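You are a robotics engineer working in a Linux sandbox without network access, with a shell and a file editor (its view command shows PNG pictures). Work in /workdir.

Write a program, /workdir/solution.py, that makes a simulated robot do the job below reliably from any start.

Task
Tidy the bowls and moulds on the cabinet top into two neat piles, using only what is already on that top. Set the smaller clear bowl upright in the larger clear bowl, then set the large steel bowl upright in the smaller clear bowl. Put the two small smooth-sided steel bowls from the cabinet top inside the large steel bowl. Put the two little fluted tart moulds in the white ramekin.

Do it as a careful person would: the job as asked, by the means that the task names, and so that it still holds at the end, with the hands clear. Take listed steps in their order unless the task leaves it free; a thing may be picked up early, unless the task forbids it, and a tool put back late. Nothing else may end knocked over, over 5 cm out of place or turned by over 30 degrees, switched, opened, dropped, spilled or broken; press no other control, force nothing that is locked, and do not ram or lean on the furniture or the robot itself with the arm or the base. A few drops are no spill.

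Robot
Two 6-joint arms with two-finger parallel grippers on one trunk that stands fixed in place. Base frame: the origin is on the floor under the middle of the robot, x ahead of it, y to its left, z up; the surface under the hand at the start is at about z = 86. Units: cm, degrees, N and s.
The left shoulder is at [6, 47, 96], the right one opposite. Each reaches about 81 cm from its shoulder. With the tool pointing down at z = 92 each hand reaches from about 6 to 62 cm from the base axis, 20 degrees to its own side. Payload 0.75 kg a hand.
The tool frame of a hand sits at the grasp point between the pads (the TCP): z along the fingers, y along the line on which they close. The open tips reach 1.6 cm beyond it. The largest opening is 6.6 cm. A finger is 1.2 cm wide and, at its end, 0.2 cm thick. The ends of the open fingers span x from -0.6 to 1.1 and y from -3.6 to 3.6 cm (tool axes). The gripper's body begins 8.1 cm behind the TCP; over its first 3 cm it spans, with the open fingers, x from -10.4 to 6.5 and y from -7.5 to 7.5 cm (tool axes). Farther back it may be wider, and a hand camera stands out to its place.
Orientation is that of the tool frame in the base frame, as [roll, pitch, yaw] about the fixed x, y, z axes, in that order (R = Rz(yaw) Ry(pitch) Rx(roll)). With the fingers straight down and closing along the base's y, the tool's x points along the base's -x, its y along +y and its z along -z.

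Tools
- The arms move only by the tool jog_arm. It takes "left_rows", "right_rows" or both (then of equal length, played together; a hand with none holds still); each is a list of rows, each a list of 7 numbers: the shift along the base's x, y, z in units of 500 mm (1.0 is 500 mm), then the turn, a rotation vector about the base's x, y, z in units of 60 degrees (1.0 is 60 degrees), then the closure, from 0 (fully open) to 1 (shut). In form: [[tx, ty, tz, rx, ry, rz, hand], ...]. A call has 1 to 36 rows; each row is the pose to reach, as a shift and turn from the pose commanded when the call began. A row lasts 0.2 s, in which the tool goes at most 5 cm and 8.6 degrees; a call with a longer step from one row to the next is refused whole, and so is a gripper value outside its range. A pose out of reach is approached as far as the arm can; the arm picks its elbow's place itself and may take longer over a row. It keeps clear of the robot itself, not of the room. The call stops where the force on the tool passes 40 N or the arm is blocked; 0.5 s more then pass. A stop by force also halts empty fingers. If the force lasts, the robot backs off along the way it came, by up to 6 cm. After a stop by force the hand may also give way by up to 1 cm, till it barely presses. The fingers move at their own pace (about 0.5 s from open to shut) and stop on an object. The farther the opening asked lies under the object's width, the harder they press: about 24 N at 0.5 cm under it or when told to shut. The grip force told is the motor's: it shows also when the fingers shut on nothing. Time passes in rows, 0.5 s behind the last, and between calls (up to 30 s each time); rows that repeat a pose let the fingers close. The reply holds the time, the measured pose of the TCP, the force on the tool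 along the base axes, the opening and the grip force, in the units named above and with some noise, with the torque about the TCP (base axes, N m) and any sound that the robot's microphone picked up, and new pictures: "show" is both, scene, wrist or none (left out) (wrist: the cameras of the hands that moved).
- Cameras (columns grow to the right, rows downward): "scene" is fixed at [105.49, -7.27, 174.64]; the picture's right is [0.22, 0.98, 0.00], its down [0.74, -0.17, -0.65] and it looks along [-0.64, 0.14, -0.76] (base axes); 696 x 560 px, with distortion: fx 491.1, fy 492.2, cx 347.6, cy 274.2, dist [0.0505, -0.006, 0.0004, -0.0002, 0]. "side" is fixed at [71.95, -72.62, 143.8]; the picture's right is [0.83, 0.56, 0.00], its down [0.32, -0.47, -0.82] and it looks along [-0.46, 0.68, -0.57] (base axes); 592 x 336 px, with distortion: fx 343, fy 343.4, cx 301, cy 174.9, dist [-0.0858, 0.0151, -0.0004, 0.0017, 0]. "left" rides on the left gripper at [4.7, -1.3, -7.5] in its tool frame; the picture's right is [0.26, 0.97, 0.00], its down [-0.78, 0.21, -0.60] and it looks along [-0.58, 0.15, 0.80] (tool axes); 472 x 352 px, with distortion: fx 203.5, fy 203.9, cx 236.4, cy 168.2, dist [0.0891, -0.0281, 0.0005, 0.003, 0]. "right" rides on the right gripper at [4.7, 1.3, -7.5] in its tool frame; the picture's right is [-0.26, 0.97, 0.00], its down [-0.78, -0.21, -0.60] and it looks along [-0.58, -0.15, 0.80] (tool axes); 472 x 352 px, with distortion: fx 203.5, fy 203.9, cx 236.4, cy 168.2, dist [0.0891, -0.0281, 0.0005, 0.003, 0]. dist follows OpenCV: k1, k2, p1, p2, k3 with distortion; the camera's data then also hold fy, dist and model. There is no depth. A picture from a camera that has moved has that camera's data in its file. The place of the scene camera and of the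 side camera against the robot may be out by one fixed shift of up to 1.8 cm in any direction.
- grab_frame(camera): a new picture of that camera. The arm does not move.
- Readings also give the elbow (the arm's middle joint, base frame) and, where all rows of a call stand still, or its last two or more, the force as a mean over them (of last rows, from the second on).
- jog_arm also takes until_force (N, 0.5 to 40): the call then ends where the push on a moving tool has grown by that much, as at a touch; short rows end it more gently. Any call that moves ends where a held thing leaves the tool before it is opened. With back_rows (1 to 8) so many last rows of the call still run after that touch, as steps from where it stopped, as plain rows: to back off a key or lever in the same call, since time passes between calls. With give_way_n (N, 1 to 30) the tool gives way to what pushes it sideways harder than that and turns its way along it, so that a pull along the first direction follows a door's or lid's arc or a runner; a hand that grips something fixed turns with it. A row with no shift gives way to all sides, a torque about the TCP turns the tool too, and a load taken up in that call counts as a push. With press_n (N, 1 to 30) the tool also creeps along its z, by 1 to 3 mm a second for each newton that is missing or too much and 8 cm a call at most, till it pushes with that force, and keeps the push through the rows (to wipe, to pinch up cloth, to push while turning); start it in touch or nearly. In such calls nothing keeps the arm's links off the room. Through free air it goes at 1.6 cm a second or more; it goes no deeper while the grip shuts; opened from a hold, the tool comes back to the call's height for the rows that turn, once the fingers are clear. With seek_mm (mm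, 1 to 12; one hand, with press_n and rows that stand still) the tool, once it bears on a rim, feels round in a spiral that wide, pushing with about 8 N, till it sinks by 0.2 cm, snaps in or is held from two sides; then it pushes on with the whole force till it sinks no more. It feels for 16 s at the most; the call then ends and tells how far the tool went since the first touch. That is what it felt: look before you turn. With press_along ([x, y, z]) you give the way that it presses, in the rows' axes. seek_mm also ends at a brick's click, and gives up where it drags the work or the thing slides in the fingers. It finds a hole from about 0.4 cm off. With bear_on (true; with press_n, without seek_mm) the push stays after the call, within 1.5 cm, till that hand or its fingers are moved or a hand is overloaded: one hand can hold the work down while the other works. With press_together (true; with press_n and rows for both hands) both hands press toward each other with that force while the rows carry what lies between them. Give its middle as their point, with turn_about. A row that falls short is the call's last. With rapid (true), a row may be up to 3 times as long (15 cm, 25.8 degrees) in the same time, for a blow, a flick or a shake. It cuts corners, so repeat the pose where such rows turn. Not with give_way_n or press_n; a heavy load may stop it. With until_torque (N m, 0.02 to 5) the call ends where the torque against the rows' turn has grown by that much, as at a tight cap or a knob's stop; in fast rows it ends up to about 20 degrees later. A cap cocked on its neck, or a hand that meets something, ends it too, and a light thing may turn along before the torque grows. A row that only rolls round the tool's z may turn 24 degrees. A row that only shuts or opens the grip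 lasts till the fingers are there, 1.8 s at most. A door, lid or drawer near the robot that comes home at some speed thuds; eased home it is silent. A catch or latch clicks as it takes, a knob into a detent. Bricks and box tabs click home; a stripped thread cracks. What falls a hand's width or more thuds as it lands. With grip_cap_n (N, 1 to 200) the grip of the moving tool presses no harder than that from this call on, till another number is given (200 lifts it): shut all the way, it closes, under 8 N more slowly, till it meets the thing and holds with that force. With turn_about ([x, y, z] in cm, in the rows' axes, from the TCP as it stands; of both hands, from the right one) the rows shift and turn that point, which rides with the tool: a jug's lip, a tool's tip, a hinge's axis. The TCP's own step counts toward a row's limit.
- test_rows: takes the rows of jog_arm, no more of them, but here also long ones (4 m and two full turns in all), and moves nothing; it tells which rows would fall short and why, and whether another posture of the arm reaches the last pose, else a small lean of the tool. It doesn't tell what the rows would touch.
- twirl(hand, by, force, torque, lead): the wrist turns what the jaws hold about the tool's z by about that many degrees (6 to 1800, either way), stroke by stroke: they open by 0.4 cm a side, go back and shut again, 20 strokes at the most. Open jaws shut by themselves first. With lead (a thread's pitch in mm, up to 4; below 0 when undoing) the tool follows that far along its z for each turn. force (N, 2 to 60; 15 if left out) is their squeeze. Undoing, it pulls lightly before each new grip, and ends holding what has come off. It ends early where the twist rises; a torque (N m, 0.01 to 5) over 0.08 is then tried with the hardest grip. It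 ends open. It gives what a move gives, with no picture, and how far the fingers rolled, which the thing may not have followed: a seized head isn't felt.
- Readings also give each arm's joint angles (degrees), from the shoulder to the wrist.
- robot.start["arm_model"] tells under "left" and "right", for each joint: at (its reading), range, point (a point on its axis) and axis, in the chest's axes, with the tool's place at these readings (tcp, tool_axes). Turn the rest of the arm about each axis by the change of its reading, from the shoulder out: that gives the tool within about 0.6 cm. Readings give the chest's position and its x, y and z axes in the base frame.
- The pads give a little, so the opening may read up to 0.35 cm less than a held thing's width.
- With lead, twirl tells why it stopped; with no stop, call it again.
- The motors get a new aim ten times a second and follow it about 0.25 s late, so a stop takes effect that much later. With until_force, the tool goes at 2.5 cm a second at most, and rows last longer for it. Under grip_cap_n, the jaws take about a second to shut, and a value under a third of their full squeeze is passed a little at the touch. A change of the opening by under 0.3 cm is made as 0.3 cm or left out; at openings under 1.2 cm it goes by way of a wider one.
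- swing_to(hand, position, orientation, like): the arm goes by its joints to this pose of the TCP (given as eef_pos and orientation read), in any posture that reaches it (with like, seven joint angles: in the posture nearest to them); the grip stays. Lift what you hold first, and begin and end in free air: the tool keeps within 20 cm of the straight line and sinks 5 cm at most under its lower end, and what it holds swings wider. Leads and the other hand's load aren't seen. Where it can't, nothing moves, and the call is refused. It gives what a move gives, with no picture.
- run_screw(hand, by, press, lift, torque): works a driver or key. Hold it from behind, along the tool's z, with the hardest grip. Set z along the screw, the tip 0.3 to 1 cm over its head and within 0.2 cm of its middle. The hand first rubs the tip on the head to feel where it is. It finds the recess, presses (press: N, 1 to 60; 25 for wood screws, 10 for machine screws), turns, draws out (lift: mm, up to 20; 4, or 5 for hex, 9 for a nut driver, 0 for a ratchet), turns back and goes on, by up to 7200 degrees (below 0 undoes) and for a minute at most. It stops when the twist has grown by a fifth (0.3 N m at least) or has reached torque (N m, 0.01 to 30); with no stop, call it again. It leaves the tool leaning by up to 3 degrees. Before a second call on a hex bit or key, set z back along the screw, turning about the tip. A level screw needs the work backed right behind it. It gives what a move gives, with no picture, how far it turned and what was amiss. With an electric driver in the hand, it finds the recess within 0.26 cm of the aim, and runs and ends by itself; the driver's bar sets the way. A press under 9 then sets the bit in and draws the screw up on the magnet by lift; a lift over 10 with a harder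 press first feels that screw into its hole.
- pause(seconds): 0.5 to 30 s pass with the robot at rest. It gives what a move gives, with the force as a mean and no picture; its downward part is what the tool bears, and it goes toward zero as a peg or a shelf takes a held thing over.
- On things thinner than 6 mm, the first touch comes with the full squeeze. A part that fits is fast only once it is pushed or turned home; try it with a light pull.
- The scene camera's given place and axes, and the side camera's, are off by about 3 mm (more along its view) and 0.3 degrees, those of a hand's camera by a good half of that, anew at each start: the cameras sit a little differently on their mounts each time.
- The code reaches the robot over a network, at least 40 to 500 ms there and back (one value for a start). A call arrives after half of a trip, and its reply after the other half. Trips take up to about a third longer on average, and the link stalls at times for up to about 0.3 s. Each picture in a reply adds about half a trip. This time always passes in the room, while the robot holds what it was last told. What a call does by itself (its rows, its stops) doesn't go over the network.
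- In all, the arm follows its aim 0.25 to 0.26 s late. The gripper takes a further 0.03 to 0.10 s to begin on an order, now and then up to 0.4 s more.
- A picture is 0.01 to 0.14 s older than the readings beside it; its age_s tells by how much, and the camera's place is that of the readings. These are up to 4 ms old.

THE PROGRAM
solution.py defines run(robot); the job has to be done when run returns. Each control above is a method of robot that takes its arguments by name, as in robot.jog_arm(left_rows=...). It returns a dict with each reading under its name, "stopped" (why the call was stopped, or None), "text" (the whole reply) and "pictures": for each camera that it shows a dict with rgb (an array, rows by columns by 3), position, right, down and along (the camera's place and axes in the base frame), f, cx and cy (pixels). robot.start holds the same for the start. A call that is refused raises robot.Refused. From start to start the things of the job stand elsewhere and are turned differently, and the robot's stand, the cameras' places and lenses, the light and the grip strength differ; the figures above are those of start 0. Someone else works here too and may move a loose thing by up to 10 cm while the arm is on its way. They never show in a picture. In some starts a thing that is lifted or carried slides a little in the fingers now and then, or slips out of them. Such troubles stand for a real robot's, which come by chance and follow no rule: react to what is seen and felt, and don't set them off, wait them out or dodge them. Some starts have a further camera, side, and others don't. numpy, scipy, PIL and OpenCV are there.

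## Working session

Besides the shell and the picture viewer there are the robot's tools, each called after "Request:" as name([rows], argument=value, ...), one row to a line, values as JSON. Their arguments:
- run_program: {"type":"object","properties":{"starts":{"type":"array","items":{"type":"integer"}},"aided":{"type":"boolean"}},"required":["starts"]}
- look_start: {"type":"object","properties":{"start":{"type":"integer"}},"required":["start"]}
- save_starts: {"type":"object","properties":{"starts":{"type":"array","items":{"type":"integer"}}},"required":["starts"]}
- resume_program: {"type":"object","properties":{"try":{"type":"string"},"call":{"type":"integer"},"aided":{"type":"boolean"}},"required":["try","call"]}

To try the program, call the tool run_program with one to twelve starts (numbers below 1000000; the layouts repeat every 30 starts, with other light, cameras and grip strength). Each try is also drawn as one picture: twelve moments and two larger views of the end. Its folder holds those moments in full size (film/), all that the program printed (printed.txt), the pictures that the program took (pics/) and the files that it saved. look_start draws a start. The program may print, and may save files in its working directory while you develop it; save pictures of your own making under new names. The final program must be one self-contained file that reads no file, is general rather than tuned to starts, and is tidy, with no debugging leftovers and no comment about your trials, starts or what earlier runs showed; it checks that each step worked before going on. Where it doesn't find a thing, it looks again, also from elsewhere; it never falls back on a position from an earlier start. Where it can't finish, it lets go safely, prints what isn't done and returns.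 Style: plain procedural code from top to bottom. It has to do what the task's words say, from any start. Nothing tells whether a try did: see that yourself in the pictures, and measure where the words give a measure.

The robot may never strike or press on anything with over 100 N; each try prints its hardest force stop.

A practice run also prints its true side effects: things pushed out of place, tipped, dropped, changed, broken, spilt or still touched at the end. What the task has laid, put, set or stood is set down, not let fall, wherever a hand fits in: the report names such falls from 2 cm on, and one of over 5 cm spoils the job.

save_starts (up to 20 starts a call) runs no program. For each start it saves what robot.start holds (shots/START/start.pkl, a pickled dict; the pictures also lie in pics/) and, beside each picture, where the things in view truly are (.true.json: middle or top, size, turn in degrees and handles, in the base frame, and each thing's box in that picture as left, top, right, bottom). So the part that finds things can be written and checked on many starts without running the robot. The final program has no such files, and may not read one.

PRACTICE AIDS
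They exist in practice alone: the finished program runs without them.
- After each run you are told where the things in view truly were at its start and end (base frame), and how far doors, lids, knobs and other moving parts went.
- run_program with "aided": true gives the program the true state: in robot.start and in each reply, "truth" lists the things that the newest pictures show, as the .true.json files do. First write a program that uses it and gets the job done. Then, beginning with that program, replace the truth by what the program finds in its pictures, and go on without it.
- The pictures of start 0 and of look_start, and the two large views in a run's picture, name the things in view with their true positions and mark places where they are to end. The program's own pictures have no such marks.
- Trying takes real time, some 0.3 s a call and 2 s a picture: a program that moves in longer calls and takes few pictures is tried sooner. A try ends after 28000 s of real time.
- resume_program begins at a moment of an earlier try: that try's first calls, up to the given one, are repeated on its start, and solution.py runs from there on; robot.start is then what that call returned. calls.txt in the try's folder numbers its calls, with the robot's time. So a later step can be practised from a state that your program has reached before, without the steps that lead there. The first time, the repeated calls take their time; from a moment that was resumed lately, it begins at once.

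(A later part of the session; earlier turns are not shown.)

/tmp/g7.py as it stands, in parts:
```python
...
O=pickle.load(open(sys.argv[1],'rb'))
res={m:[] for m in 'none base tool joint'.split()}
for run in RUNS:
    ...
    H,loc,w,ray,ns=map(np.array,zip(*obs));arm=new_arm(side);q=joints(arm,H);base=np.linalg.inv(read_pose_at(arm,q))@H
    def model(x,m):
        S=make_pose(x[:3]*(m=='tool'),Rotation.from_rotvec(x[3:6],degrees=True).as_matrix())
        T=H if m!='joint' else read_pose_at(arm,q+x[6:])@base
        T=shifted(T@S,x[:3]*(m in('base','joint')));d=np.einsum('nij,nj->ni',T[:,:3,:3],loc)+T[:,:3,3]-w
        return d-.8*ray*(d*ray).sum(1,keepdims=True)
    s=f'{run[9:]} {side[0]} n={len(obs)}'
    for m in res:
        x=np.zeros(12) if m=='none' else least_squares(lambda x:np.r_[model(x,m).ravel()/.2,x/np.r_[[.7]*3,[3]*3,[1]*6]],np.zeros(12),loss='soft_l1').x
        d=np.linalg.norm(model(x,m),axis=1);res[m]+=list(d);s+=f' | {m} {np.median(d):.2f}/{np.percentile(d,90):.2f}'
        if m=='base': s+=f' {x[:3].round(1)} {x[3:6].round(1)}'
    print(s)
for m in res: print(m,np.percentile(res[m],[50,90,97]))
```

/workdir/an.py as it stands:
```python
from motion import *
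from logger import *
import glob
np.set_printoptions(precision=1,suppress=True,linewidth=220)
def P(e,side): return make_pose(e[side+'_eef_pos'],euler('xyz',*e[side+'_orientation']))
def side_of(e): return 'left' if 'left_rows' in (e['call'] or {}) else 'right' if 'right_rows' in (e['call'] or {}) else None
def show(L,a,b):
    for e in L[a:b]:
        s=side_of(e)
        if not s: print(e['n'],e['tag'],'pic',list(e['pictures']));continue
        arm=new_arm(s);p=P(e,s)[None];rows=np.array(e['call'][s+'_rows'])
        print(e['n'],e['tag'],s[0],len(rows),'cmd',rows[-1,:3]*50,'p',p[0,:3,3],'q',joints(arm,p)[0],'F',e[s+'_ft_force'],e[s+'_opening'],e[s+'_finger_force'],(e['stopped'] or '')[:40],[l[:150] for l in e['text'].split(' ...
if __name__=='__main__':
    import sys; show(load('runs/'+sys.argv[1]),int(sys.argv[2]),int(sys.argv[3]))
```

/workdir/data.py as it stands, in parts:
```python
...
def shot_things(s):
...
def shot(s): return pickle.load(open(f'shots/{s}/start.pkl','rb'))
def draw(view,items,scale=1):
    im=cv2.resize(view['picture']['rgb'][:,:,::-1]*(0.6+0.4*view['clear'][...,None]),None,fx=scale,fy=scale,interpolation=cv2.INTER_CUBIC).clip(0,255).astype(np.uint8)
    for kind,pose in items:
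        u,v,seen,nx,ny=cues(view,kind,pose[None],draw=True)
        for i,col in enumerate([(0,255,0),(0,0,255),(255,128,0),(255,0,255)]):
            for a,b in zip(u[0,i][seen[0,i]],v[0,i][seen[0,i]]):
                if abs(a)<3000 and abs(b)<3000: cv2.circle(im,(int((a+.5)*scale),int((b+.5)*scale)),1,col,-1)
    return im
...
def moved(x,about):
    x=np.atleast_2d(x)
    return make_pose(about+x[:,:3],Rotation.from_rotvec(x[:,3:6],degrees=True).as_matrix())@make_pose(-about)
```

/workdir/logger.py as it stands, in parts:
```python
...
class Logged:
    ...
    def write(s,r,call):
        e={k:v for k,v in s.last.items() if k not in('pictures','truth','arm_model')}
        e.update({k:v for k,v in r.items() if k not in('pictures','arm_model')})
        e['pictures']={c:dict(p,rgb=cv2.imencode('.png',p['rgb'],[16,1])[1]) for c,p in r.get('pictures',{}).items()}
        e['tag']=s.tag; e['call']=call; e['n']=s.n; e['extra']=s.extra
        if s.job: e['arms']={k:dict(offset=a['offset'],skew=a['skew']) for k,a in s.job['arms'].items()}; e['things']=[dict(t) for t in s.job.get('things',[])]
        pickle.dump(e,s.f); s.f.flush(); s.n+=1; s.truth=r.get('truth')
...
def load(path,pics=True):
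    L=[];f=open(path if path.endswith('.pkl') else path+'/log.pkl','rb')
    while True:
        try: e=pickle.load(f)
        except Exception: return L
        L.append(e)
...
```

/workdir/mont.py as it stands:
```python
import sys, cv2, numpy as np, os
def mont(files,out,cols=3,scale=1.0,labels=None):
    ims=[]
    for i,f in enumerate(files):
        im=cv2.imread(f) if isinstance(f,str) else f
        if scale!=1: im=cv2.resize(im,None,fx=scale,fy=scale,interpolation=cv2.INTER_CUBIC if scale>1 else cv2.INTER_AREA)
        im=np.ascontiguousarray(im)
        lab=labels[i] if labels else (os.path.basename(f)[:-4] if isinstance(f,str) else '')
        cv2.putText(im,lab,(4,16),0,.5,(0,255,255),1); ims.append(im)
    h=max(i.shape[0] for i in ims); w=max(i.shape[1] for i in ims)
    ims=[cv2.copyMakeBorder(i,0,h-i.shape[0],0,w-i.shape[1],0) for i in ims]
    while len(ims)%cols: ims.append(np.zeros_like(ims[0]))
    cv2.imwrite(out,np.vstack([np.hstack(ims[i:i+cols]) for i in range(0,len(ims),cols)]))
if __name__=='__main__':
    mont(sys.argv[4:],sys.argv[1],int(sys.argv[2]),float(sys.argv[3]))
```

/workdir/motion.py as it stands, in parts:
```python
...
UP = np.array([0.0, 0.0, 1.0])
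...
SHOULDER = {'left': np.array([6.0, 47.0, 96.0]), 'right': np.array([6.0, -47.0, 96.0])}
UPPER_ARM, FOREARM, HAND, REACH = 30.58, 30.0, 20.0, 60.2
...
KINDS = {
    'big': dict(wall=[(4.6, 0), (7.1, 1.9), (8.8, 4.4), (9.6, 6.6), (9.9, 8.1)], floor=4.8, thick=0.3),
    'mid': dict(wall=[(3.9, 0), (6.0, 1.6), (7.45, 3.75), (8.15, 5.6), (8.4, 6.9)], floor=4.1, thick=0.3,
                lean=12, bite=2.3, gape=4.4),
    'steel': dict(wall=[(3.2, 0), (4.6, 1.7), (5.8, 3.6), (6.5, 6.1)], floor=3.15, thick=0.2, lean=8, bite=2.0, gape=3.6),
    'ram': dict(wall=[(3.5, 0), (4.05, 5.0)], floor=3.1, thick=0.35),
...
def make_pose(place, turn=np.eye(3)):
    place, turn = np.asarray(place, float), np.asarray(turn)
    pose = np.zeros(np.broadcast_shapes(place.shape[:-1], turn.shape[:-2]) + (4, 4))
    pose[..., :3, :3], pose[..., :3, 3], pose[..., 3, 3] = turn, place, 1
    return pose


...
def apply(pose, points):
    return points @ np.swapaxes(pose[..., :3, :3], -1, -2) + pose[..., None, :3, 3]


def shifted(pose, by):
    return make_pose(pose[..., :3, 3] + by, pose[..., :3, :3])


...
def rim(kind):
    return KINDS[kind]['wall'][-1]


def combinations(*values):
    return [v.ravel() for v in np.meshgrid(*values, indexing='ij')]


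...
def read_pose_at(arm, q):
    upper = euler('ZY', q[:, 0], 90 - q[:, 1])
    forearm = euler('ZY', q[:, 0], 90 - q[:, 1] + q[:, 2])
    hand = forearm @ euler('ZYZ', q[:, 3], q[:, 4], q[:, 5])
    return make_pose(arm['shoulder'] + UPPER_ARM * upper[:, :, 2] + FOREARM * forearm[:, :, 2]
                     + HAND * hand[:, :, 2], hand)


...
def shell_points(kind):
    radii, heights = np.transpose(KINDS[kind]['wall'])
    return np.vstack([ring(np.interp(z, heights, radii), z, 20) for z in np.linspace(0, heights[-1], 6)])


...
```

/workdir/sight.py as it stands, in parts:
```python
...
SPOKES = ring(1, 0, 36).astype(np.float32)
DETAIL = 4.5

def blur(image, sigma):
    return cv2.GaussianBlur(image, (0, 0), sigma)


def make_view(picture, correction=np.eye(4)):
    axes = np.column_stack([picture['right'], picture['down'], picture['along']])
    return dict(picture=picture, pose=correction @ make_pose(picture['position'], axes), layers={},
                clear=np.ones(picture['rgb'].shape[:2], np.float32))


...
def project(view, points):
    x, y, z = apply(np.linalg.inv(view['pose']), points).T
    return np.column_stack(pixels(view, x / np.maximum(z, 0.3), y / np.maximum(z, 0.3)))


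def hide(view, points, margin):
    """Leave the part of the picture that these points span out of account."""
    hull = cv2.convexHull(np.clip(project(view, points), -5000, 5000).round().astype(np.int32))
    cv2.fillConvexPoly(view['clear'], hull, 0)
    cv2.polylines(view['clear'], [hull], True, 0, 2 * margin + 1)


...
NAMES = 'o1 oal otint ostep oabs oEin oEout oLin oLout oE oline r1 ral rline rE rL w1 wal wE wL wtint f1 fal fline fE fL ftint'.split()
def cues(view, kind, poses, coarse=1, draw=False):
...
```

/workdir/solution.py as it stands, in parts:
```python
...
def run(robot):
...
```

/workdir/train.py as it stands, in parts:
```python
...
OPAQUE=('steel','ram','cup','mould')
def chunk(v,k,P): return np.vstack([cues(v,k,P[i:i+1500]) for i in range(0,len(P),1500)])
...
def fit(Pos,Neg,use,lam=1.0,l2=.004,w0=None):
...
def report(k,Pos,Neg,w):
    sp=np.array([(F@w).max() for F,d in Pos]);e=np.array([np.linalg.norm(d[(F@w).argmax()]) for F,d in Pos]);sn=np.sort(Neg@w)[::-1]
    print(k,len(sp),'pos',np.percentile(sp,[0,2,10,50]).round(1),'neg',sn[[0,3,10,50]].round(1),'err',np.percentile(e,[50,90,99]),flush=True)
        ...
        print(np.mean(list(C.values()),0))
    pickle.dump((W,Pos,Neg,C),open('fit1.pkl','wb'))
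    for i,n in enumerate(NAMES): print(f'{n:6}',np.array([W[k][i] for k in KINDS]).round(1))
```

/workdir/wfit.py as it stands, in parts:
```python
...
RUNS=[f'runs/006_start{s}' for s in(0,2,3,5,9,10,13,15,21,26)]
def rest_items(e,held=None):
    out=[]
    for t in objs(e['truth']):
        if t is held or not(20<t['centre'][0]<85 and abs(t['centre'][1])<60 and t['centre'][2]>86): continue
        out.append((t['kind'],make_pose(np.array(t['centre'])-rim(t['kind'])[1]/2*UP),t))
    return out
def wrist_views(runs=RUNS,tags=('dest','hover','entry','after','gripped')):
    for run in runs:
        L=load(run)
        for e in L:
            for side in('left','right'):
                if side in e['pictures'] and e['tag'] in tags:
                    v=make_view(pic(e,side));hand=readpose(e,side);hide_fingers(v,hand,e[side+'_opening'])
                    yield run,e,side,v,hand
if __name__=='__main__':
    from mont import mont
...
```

```bash
cd /workdir && python3 - <<'E'
s=open('/tmp/g7.py').read()
a=s.index("    def model")
s=s[:a]+'''    def model(x,m):
        S=make_pose(np.zeros(3),Rotation.from_rotvec(x[3:6],degrees=True).as_matrix())
        T=read_pose_at(arm,q+x[6:])@base
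        T=shifted(T@S,x[:3]);d=np.einsum('nij,nj->ni',T[:,:3,:3],loc)+T[:,:3,3]-w
        return d-.8*ray*(d*ray).sum(1,keepdims=True)
    grp=(q[:,0]//12*100+q[:,5]//40)
    for m,sig in PR.items():
        for g in np.unique(grp):
            tr=grp!=g
            x=least_squares(lambda x:np.r_[model(x,m)[tr].ravel()/.2,x/sig],np.zeros(12),loss='soft_l1').x
            res[m]+=list(np.linalg.norm(model(x,m)[~tr],axis=1))
        if m=='joint': print(run[9:],side[0],least_squares(lambda x:np.r_[model(x,m).ravel()/.2,x/sig],np.zeros(12),loss='soft_l1').x.round(1))
for m in res: print(m,np.percentile(res[m],[50,75,90,97]).round(2).tolist())
'''
s=s.replace("res={m:[] for m in 'none base tool joint'.split()}","""z=1e-3
PR=dict(none=np.r_[[z]*12],base=np.r_[[.5]*3,2,2,3,[z]*6],joint=np.r_[[.3]*3,2,2,3,[.7]*6],jonly=np.r_[[.3]*3,z,z,z,.7,.7,.7,1.5,1.5,3],jonly2=np.r_[[.3]*3,z,z,z,.5,.5,.5,.7,.7,3],skew=np.r_[[z]*3,2,2,3,[z]*6],joint2=np.r_[[.2]*3,2,2,3,.4,.4,.4,.5,.5,z])
res={m:[] for m in PR}""")
open('/tmp/g8.py','w').write(s)
E
python3 /tmp/g8.py wfit2.pkl
```

```text
start0 l [-0.2 -0.  -0.1 -0.7 -0.4 -0.9 -0.3  0.1 -0.1 -0.1 -0.5 -0. ]
start0 r [-0.2  0.3  0.   0.5  0.1  0.8  0.3 -0.5 -0.2 -1.6  0.1  0. ]
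start2 l [ 0.2 -0.2  0.2 -0.2  0.3  1.5 -1.  -0.4 -0.3  3.2  1.   0.1]
start2 r [ 0.4 -0.3 -0.  -3.3  0.3  1.7 -0.6 -0.1  0.   0.9  0.7  0.1]
start3 r [-0.  -0.2  0.   0.5  0.8 -0.6 -0.1  0.4 -0.1  1.4 -0.3 -0. ]
start5 r [-0.4 -0.  -0.1 -0.1  0.9 -0.8  0.6  0.1 -0.2 -0.3 -1.7 -0. ]
start9 r [-0.   0.1  0.1  0.2 -1.7 -0.3  1.  -0.2  0.2 -3.1 -0.2 -0. ]
start10 l [ 0.   0.3  0.1 -0.9 -0.5 -2.2  0.1 -0.4 -0.4 -0.1  0.6 -0.1]
start10 r [ 0.2 -0.1 -0.  -0.3 -0.5 -4.4 -0.2 -0.9 -0.3  0.5  1.2 -0.1]
start13 l [-0.1  0.3 -0.  -1.  -1.4 -2.6 -0.3  0.3 -0.  -0.5 -0.5 -0.1]
start13 r [ 0.1 -0.  -0.   0.3 -0.3 -2.4  0.6 -0.4 -0.2 -2.   0.4 -0.1]
start15 l [-0.2  0.2 -0.1 -0.1 -0.5 -6.  -0.5  0.2  0.2 -0.1 -1.4 -0.1]
start15 r [ 0.   0.2 -0.1 -0.8  0.4 -0.2  0.2 -0.2  0.2 -0.9 -0.3 -0. ]
start21 r [-0.2 -0.2 -0.  -0.9  0.3  1.5 -0.6  0.3  0.4  1.9 -0.6  0.1]
start26 l [-0.6 -0.2 -0.  -0.1 -0.7 -0.3  0.2  0.2  0.7 -0.5 -2.  -0. ]
start26 r [-0.   0.   0.  -0.6 -2.6  3.1  0.3 -0.2  0.3  0.3 -0.1  0.1]
none [0.52, 0.8, 1.16, 1.55]
base [0.36, 0.56, 0.86, 1.17]
joint [0.26, 0.41, 0.55, 0.95]
jonly [0.26, 0.36, 0.52, 0.81]
jonly2 [0.27, 0.37, 0.51, 0.82]
skew [0.44, 0.73, 0.95, 1.37]
joint2 [0.26, 0.42, 0.59, 0.99]
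```

```bash
cd /workdir && sed -i 's/^DETAIL = 4.5/DETAIL = 8.0/' sight.py && cat > train2.py <<'E'
from wfit import *
import os
CON={'mid':'big','steel':'mid','cup':'steel','mould':'ram'}
def occl(v,items,kind,p0=None):
    v=dict(v,clear=v['clear'].copy());c=v['pose'][:3,3]
    for k,p in items:
        if k not in OPAQUE or p is p0: continue
        same=p0 is not None and np.linalg.norm(p[:2,3]-p0[:2,3])<3
        if kind in('big','mid') and not same or (p0 is not None and not same and np.linalg.norm(p[:3,3]-c)<np.linalg.norm(p0[:3,3]-c)): hide(v,apply(p,shell_points(k)),2)
    return v
def usable(items,k,p,near):
    mates=[(kk,q) for kk,q in items if q is not p and np.linalg.norm(q[:2,3]-p[:2,3])<3]
    if k in('big','mid'): return not any(kk in OPAQUE for kk,q in mates)
    if k in('cup','mould'): return not mates or (near and not any(kk==k and q[2,3]>p[2,3] for kk,q in mates))
    return True
def pos2(v,items,tilts,kind,rng,near,src):
    out=[]
    for (k,p),tl in zip(items,tilts):
        if k!=kind or tl>(5 if near else 8) or not usable(items,k,p,near) or (near and np.linalg.norm(p[:3,3]-v['pose'][:3,3])>42): continue
        d=rng.normal(size=(120,3))*rng.choice([.15,.35,.7],(120,1));d[0]=0
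        ray=v['pose'][:3,3]-p[:3,3];ray/=np.linalg.norm(ray)
        if not near: d[:,2]=0;m=d
        else: m=d+1.5*np.outer(d@ray,ray)
        F=cues(occl(v,items,k,p),k,shifted(p,m))
        if F[0,0]>.3: out.append((F,d,src+(bool(p[2,3]>86.25),)))
    return out
def neg2(v,items,kind,w,near):
    c=v['pose'][:3,3];box=(c[0]-16,c[0]+16,c[1]-16,c[1]+16) if near else (20,85,-55,55);step=.5 if near else .7
    xs,ys=np.arange(box[0],box[1],step),np.arange(box[2],box[3],step)
    G=np.column_stack(combinations(xs,ys,[86.]));vm=occl(v,items,kind);F=chunk(vm,kind,make_pose(G));sc=F@w
    for k,p in items:
        dist=np.linalg.norm(G[:,:2]-p[:2,3],axis=1)
        if k==kind: sc[dist<(2 if p[2,3]<86.3 else 9)]=-99
    sc[F[:,0]<.1]=-99
    m=sc.reshape(len(xs),-1);pk=np.flatnonzero((maximum_filter(m,3)==m).ravel()&(sc>-99));pk=pk[np.argsort(-sc[pk])][:12 if near else 25]
    ok=np.flatnonzero(sc>-99);out=[F[pk],F[np.random.choice(ok,4)]] if len(ok) else [F[:0]]
    for k,p in items:
        if CON.get(kind)==k and not any(kk==kind and np.linalg.norm(q[:2,3]-p[:2,3])<4 for kk,q in items) and (near or kind in('mid','steel')):
            F=cues(vm,kind,shifted(p,np.random.normal(size=(300,3))*[.5,.5,.2]+.4*UP));out.append(F[np.argsort(-F@w)[:2]])
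    return np.vstack(out)
def all_items(e):
    it=rest_items(e);have=[np.array(t['centre']) for k,p,t in it]
    for t in e.get('things',[]):
        if 'true' in t and not any(np.linalg.norm(h-t['centre'])<1.5 and k==t['kind'] for h,(k,_,_) in zip(have,it)):
            if sum(k==t['kind'] for k,_,_ in it)<(2 if t['kind'] in('cup','mould') else 1): it.append((t['kind'],make_pose(t['centre']-rim(t['kind'])[1]/2*UP),t))
    return [(k,p) for k,p,t in it],[t['tilt'] for k,p,t in it]
def refit(v,items,tilts,W,c,sig,x0,rng,near,spread):
    M=moved(x0,c)[0];vv=dict(v,pose=np.linalg.inv(M)@v['pose'])
    use=[(k,p,occl(vv,items,k,p)['clear']) for (k,p),tl in zip(items,tilts) if tl<5 and usable(items,k,p,near)]
    use=[(k,p,m) for k,p,m in use if cues(dict(vv,clear=m),k,p[None])[0,0]>.1]
    if not use: return x0,0
    f=lambda X:sum(cues(dict(v,clear=m),k,moved(X+x0,c)@p)@W[k] for k,p,m in use)-.5*(((X+x0)/sig)**2).sum(1)
    sc,x=cem(f,sig*spread,rng,160,10,600);return x+x0,sc
def far_views(C,W,rng,runs,redo):
    sig=np.array([.8,.8,.8,.2,.2,.2])
    def fin(key,p,items,tilts):
        v=make_view(p);c=v['pose'][:3,3]
        if key not in C or (redo and key not in done): C[key]=refit(v,items,tilts,W,c,sig,C.get(key,np.zeros(6)),rng,False,.3 if key in C else 1)[0]
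        done.add(key);v['pose']=np.linalg.inv(moved(C[key],c)[0])@v['pose'];return v
    done=set()
    for s in range(40):
        T=shot_things(s);S=shot(s);items=[(t['kind'],make_pose(t['at'])) for t in T]
        for cam in('scene','side'): yield (s,cam),fin((s,cam),S['pictures'][cam],items,[0]*8),items,[0]*8
    for run in runs:
        for e in load(run):
            for cam in('scene','side'):
                if cam in e['pictures'] and e['tag']=='survey':
                    items,tilts=all_items(e);yield (run,e['n'],cam),fin((run,cam),pic(e,cam),items,tilts),items,tilts
def near_views(C,W,rng,runs,redo):
    O=pickle.load(open('wfit2.pkl','rb'))
    for run,e,side,v,hand in wrist_views(runs,('dest','hover','entry','after')):
        key=(run,e['n'])
        if key not in O or max(s[1] for s in O[key]['ss'])<4: continue
        items,tilts=all_items(e);c=hand[:3,3]
        if key not in C: C[key]=O[key]['x']
        elif redo: C[key]=refit(v,items,tilts,W,c,np.array([.7,.7,.7,3,3,3]),C[key],rng,True,.3)[0]
        v['pose']=np.linalg.inv(moved(C[key],c)[0])@v['pose'];yield key,v,items,tilts
def wv(**k):
    w=np.zeros(len(NAMES))
    for a,x in k.items(): w[NAMES.index(a)]=x
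    return w
if __name__=='__main__':
    near=sys.argv[1]=='near';rng=np.random.default_rng(0);W,_,_,C=pickle.load(open('fit1.pkl','rb'));Neg={k:[] for k in KINDS}
    for rnd in range(3):
        Pos={k:[] for k in KINDS}
        for i,(key,v,items,tilts) in enumerate((near_views if near else far_views)(C,W,rng,RUNS,rnd>0)):
            for k in KINDS:
                Pos[k]+=pos2(v,items,tilts,k,rng,near,key)
                if i%3==rnd: Neg[k].append(neg2(v,items,k,W[k],near))
        for k in KINDS:
            P=[p[:2] for p in Pos[k]];W[k]=fit(P,np.vstack(Neg[k]),np.arange(len(NAMES)))[0]
            if rnd==2: report(k,P,np.vstack(Neg[k]),W[k])
    pickle.dump((W,Pos,Neg,C),open(f'fit_{sys.argv[1]}.pkl','wb'))
E
export OMP_NUM_THREADS=1 OPENBLAS_NUM_THREADS=1; (time python3 train2.py near > /tmp/n.txt 2>&1) 2>&1 | grep real & (time python3 train2.py far > /tmp/f.txt 2>&1) 2>&1 | grep real; wait; cat /tmp/n.txt /tmp/f.txt
```

```text
real	1m59.388s
real	4m14.615s
big 26 pos [-7.9 -5.8 -0.8  3.5] neg [ 1.4  0.8  0.6 -0.5] err [0.1 0.8 1.4]
mid 43 pos [-5.2 -3.4 -0.4  2.6] neg [ 3.7  2.7  1.2 -0.1] err [0.  0.7 1.3]
steel 81 pos [-6.9 -4.9 -1.   8.2] neg [ 2.   0.9  0.5 -0. ] err [0.  0.3 0.8]
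ram 75 pos [-0.6  0.3  2.4  7.2] neg [ 1.4  0.7  0.  -0.8] err [0.1 0.3 0.6]
cup 131 pos [-3.1 -0.6  2.8  6.9] neg [2.9 2.1 1.6 0. ] err [0.  0.3 1.3]
mould 109 pos [-5.1 -3.6 -0.1  5.8] neg [1.9 1.5 1.  0.2] err [0.  0.5 2.3]
big 124 pos [-10.6  -1.9   2.6   8.9] neg [ 4.1  1.7  0.5 -1.3] err [0.1 0.2 0.5]
mid 124 pos [-14.3  -3.9   2.2   8.2] neg [ 5.9  2.3  1.4 -0.6] err [0.1 0.3 0.8]
steel 248 pos [ 1.   3.3  6.  10.7] neg [ 0.6 -0.  -0.8 -2. ] err [0.2 0.3 0.4]
ram 248 pos [-11.3   3.8   5.8  10.6] neg [-0.1 -0.5 -0.9 -2.1] err [0.2 0.4 0.6]
cup 344 pos [-10.5  -4.3   1.9   7. ] neg [3.7 3.3 2.7 0.6] err [0.2 0.4 0.8]
mould 432 pos [-7.  -0.4  2.9  7.8] neg [ 5.9  4.6  4.  -0.3] err [0.1 0.2 0.7]
```

```bash
cd /workdir && cat > /tmp/g9.py <<'E'
import sys; sys.path.insert(0,'/workdir')
from train2 import *
from mont import mont
near=sys.argv[1]=='near'
W,Pos,Neg,C=pickle.load(open(f'fit_{sys.argv[1]}.pkl','rb'))
want={}
for k in KINDS:
    for sc,src in sorted(((F@W[k]).max(),src) for F,d,src in Pos[k] if near or 'scene' in src)[:5]: want.setdefault(src[:-1],[]).append((k,sc))
ims={k:[] for k in KINDS}
for key,v,items,tilts in (near_views if near else far_views)(C,W,None,RUNS,False):
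    for k,sc in want.get(key,[]):
        c=[p for (kk,p),tl in zip(items,tilts) if kk==k and usable(items,k,p,near) and cues(v,k,p[None])[0,0]>.3];p=min(c,key=lambda p:cues(v,k,p[None])@W[k])
        if near: im=cv2.resize(draw(v,[(k,p)]),(380,283))
        else:
            u=(project(v,p[None,:3,3]+2*UP)[0]*3).astype(int);im=np.pad(draw(v,[(k,p)],3),((200,200),(200,200),(0,0)))[u[1]+60:u[1]+340,u[0]+10:u[0]+390]
        ims[k].append((im,f'{k} {sc:.1f} {str(key[0])[9:] if isinstance(key[0],str) else key[0]} {key[1]}'))
a=[x for k in KINDS for x in ims[k][:5]];mont([x[0] for x in a],'v/a.png',5,1,[x[1] for x in a])
E
python3 /tmp/g9.py near && cp v/a.png v/b.png && python3 /tmp/g9.py far
```

```text
(no output)
```

View /workdir/v/b.png

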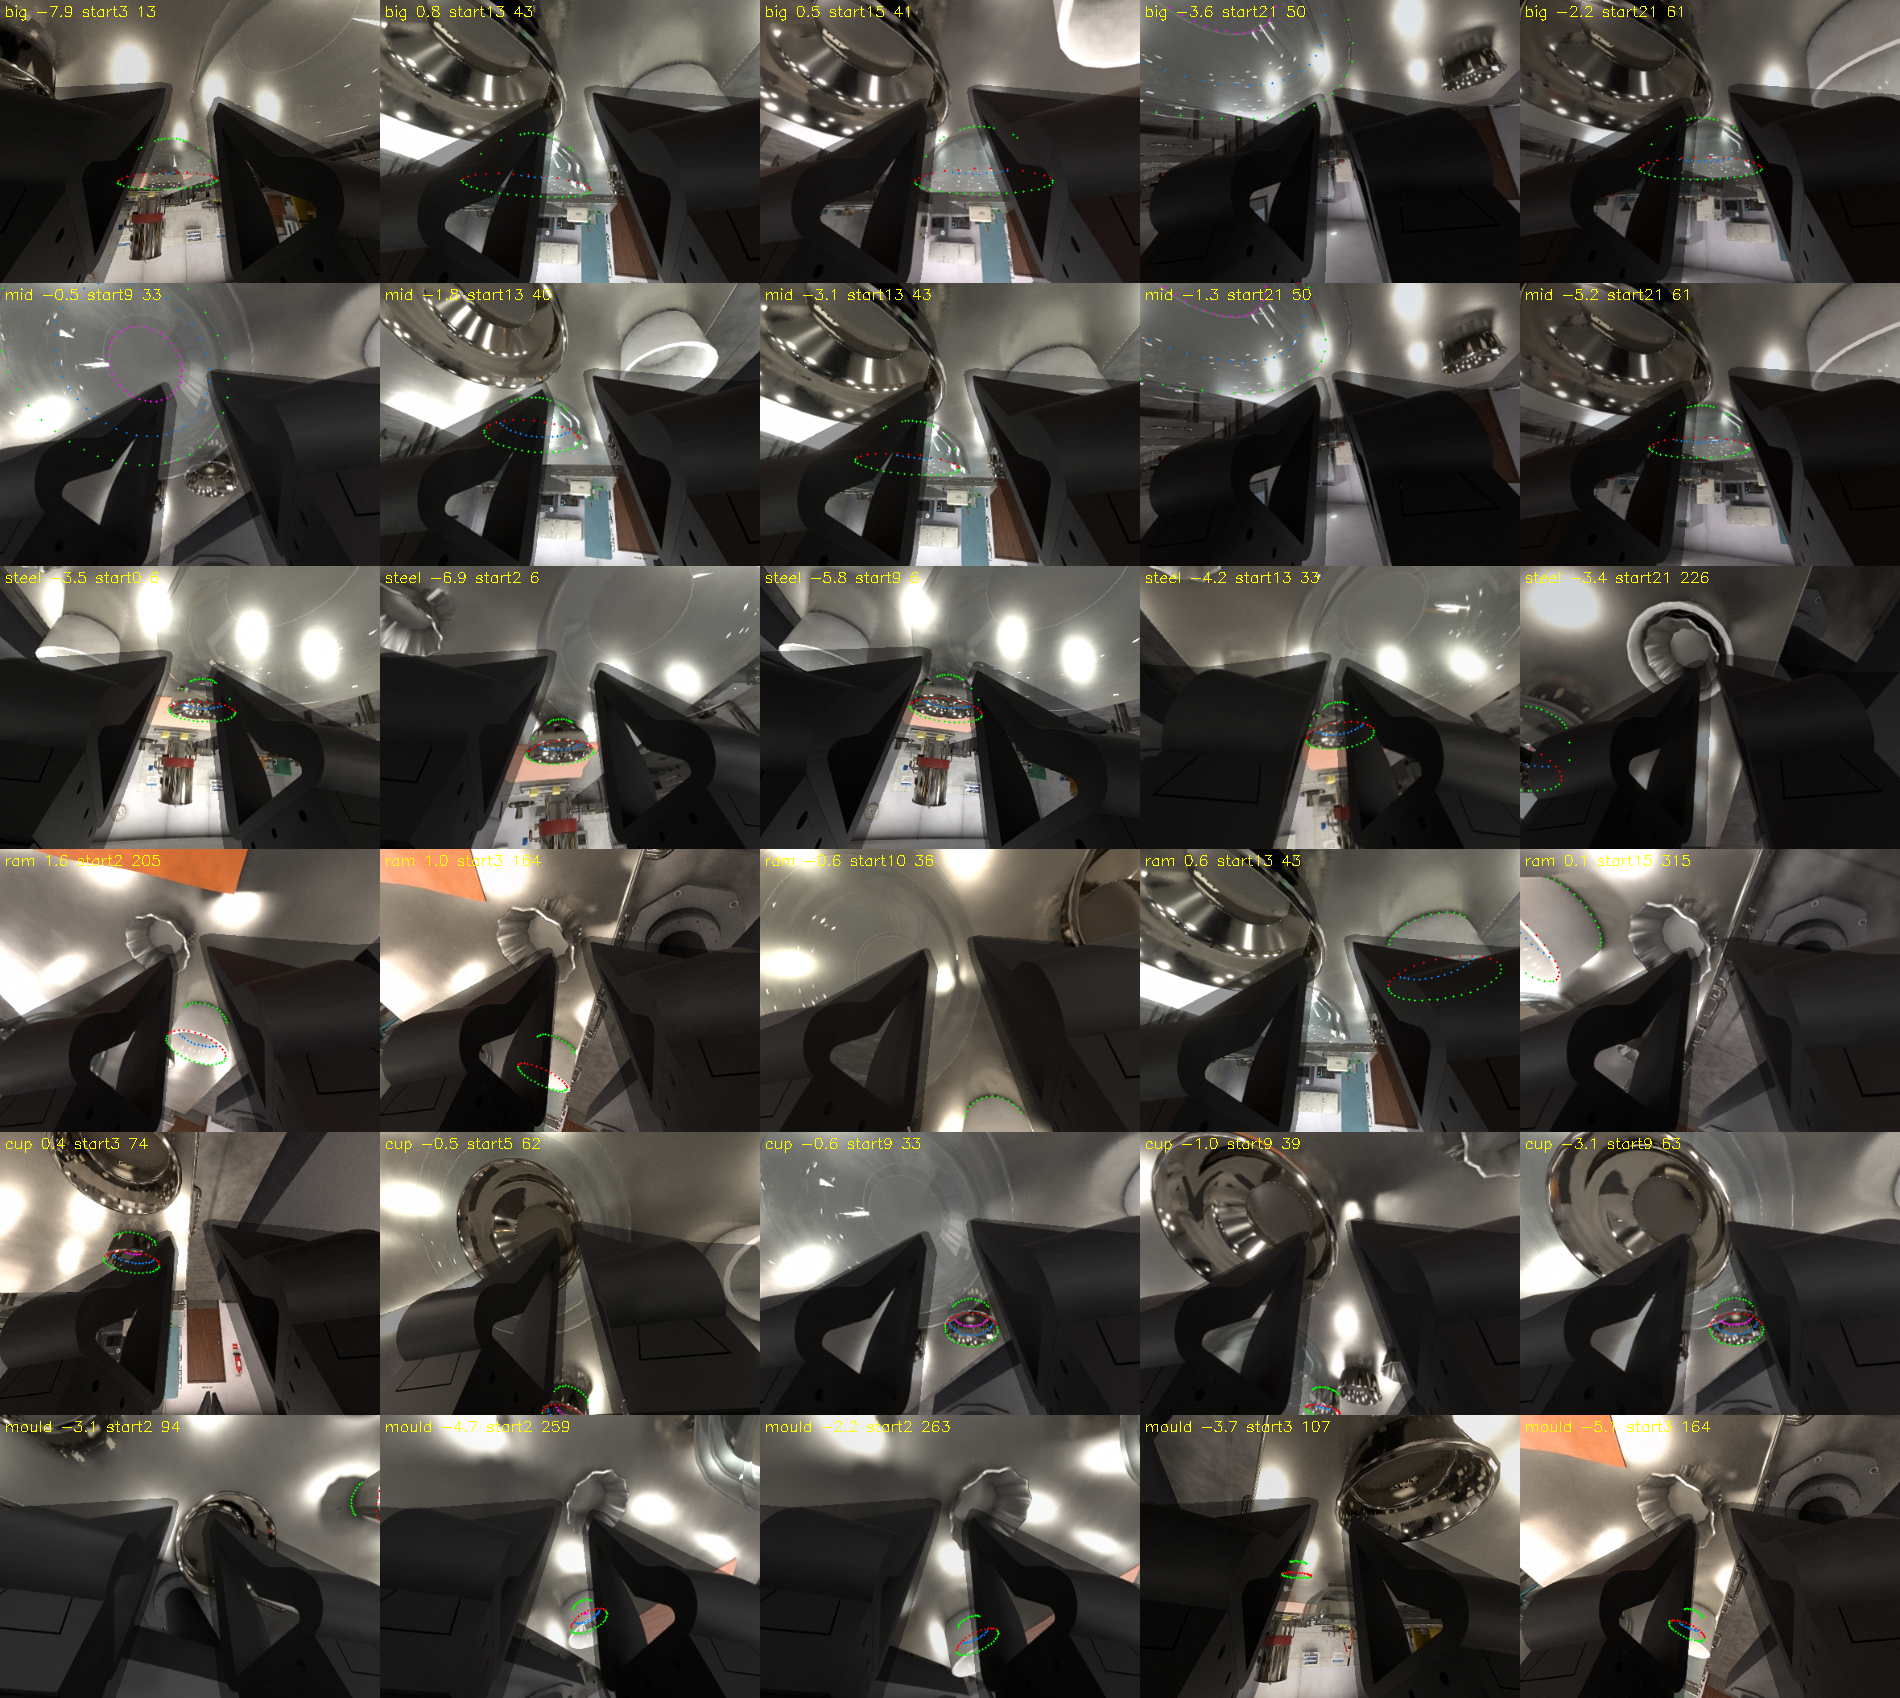

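View /workdir/v/a.png

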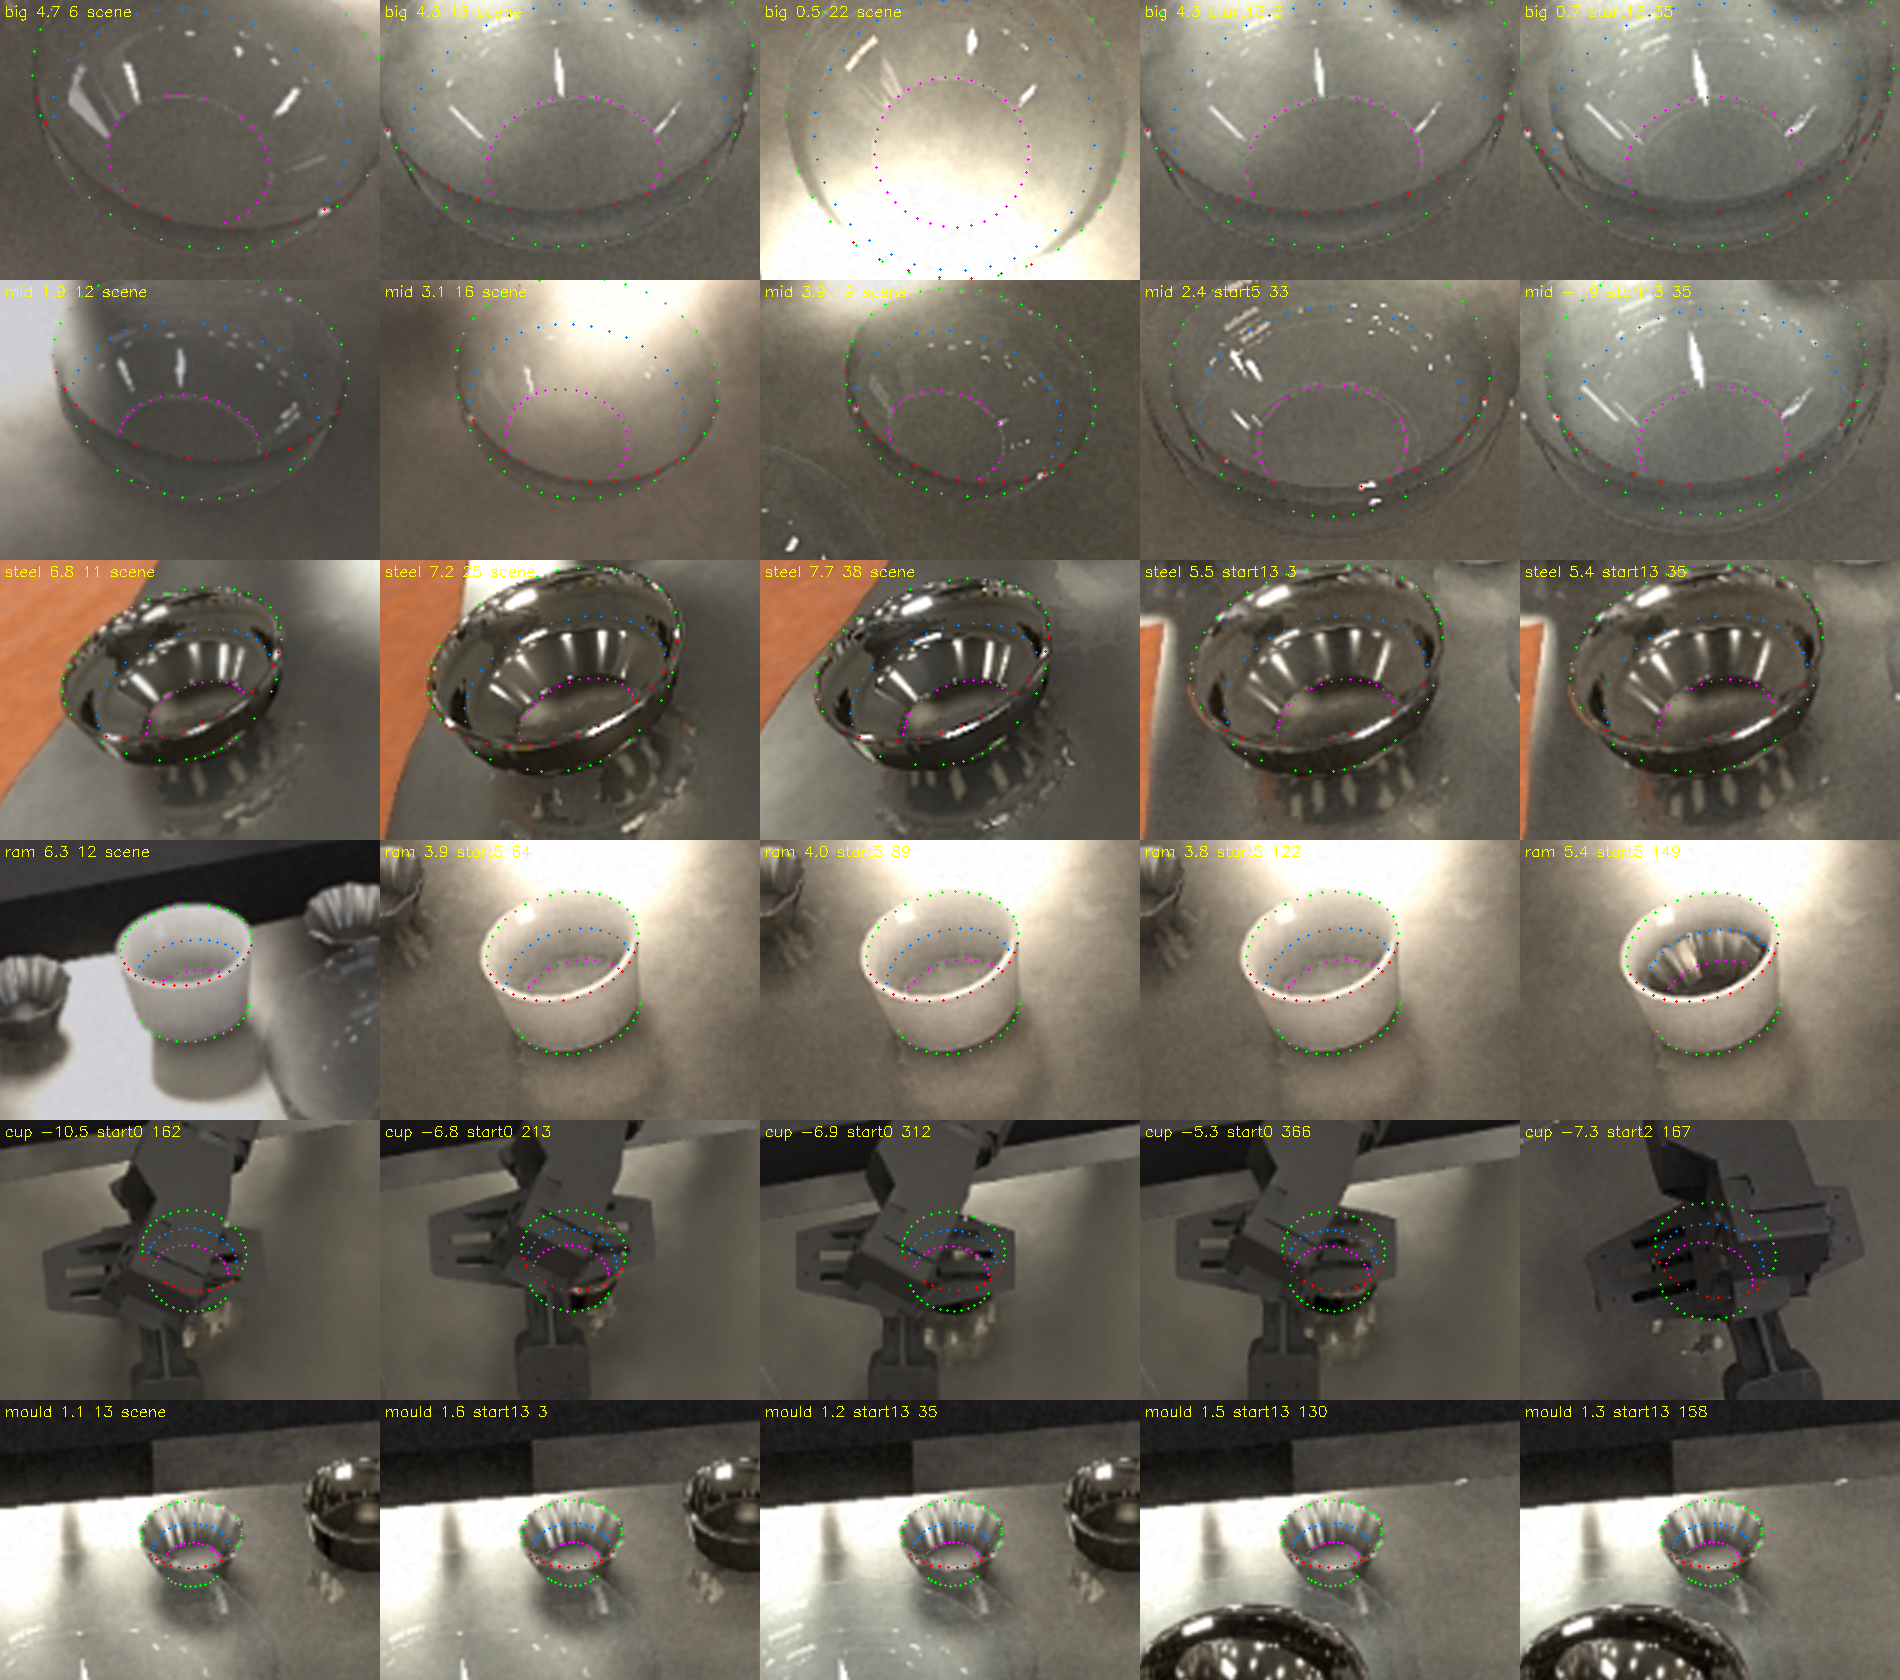

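```bash
cd /workdir && cat >> sight.py <<'E'


def hide_arm(view, hand, elbow, shoulder):
    for part in (([-2.5, 3], [-4, 4], [1.8, -8]), ([-3, 3], [-7.7, 7.7], [-8, -13]), ([-10.5, 8], [-3.5, 3.5], [-6.5, -13]), ([-4, 4], [-4, 4], [-11, -23])):
        hide(view, apply(hand, np.column_stack(combinations(*part))), 2)
    cube = np.column_stack(combinations(*[[-3, 3]] * 3))
    for one, other in ((hand[:3, 3] - HAND * hand[:3, 2], elbow), (elbow, shoulder)):
        hide(view, np.vstack([one + cube, other + cube]), 2)
E
python3 - <<'E'
s=open('/workdir/train2.py').read()
s=s.replace("""c=v['pose'][:3,3]
    for k,p in items:
        if k not in OPAQUE or p is p0""","""c=v['pose'][:3,3]
    if kind in('big','mid'): v['clear']*=blur(v['picture']['rgb'].max(2),2)<240
    for k,p in items:
        if k not in OPAQUE or p is p0""")
s=s.replace("        if not near: d[:,2]=0;m=d","        if ray[2]<(.55 if near else .42): continue\n        if not near: d[:,2]=0;m=d")
s=s.replace("    sc[F[:,0]<.1]=-99\n    m=","    sc[F[:,0]<.1]=-99\n    ray=c-G;sc[ray[:,2]/np.linalg.norm(ray,axis=1)<(.55 if near else .42)]=-99\n    m=")
s=s.replace("    def fin(key,p,items,tilts):\n        v=make_view(p);c=v['pose'][:3,3]\n","    def fin(key,p,items,tilts,e):\n        v=make_view(p);c=v['pose'][:3,3]\n        for s in SHOULDER: hide_arm(v,readpose(e,s),np.array(e[s+'_elbow']),SHOULDER[s])\n")
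s=s.replace("items,[0]*8),items","items,[0]*8,S),items").replace("pic(e,cam),items,tilts)","pic(e,cam),items,tilts,e)")
s=s.replace("if cam in e['pictures'] and e['tag']=='survey':","if cam in e['pictures'] and e['tag']=='survey' and not(run[-6:]=='start0' and 170<e['n']<360):")
open('/workdir/train2.py','w').write(s)
E
cat > prune.py <<'E'
from train2 import *
D={m:pickle.load(open(f'fit_{m}.pkl','rb')) for m in('far','near')}
S=[(m,k,[p[:2] for p in D[m][1][k]],np.vstack(D[m][2][k])) for m in D for k in KINDS]
S=[(m,k,[(F[:50],d[:50]) for F,d in P],N[np.argsort(-N@D[m][0][k])[:1500]]) for m,k,P,N in S]
use=list(range(len(NAMES)));W={(m,k):D[m][0][k] for m,k,_,_ in S}
def total(use):
    R={(m,k):fit(P,N,np.array(use),w0=W[m,k]) for m,k,P,N in S};return sum(r[1] for r in R.values()),{a:r[0] for a,r in R.items()}
l,W=total(use);print(round(l,2))
while len(use)>12:
    c=sorted((total([u for u in use if u!=i])[0],i) for i in use if i)
    for l,i in c[:3 if len(use)>18 else 1]: use.remove(i)
    l,W=total(use);print(len(use),round(l,2),[NAMES[u] for u in use],flush=True)
E
export OMP_NUM_THREADS=1 OPENBLAS_NUM_THREADS=1; python3 train2.py near > /tmp/n.txt 2>&1 & python3 train2.py far > /tmp/f.txt 2>&1; wait; cat /tmp/n.txt /tmp/f.txt; time timeout 280 python3 prune.py
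```

```text
big 5 pos [-6.6 -5.9 -3.   2.3] neg [-0.  -0.7 -1.2 -2.1] err [0. 0. 0.]
mid 27 pos [-3.2 -2.8  0.1  3.4] neg [ 2.1  1.   0.3 -0.7] err [0.  0.2 0.7]
steel 70 pos [ 1.1  2.6  5.  10.1] neg [ 1.7  0.9  0.  -0.7] err [0.  0.3 0.6]
ram 61 pos [-1.9 -0.7  2.9  7.2] neg [ 1.7  0.3 -0.1 -1.2] err [0.  0.3 0.4]
cup 114 pos [-4.9  0.9  3.2  7.6] neg [2.9 1.7 0.6 0. ] err [0.  0.4 1.7]
mould 90 pos [-4.3 -1.9  0.8  7. ] neg [2.6 1.6 1.1 0. ] err [0.  0.2 1.8]
big 108 pos [-1.8 -0.7  3.7  9.1] neg [ 3.8  2.7  0.5 -1. ] err [0.1 0.2 0.3]
mid 103 pos [-1.5  0.6  3.3 10.1] neg [ 4.2  1.8  0.6 -0.5] err [0.1 0.3 0.7]
steel 212 pos [ 2.8  3.5  5.9 11.6] neg [ 2.5  1.4  0.3 -1.1] err [0.2 0.3 0.3]
ram 223 pos [ 2.3  4.3  5.9 11.4] neg [ 3.3  1.7  0.1 -1.3] err [0.2 0.4 0.5]
cup 261 pos [-6.3  1.7  4.2  8.3] neg [ 4.   2.   1.4 -0.9] err [0.2 0.4 0.5]
mould 362 pos [-6.3  1.7  4.2  7.9] neg [ 3.9  3.4  2.4 -0.3] err [0.1 0.2 0.7]
64.75
24 65.13 ['o1', 'oal', 'otint', 'ostep', 'oabs', 'oEin', 'oEout', 'oLin', 'oE', 'oline', 'r1', 'ral', 'rline', 'rE', 'rL', 'w1', 'wal', 'wE', 'wL', 'wtint', 'f1', 'fal', 'fline', 'fE']
21 65.72 ['o1', 'oal', 'otint', 'ostep', 'oabs', 'oEout', 'oLin', 'oE', 'oline', 'r1', 'ral', 'rline', 'rE', 'rL', 'wal', 'wE', 'wL', 'wtint', 'f1', 'fal', 'fline']
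18 66.67 ['o1', 'oal', 'otint', 'ostep', 'oabs', 'oEout', 'oLin', 'oE', 'r1', 'ral', 'rline', 'rE', 'wal', 'wE', 'wL', 'wtint', 'f1', 'fal']
17 67.03 ['o1', 'oal', 'otint', 'ostep', 'oabs', 'oEout', 'oLin', 'oE', 'r1', 'ral', 'rE', 'wal', 'wE', 'wL', 'wtint', 'f1', 'fal']
16 67.4 ['o1', 'oal', 'otint', 'ostep', 'oabs', 'oEout', 'oLin', 'oE', 'ral', 'rE', 'wal', 'wE', 'wL', 'wtint', 'f1', 'fal']
15 67.93 ['o1', 'oal', 'otint', 'ostep', 'oabs', 'oEout', 'oLin', 'oE', 'ral', 'rE', 'wal', 'wL', 'wtint', 'f1', 'fal']
14 68.43 ['o1', 'oal', 'otint', 'ostep', 'oabs', 'oEout', 'oLin', 'oE', 'ral', 'rE', 'wal', 'wL', 'f1', 'fal']
13 68.95 ['o1', 'oal', 'otint', 'ostep', 'oabs', 'oEout', 'oLin', 'oE', 'ral', 'wal', 'wL', 'f1', 'fal']
12 69.66 ['o1', 'oal', 'otint', 'ostep', 'oabs', 'oEout', 'oLin', 'oE', 'ral', 'wal', 'wL', 'fal']
real	0m13.830s
user	0m13.761s
sys	0m0.064s
```

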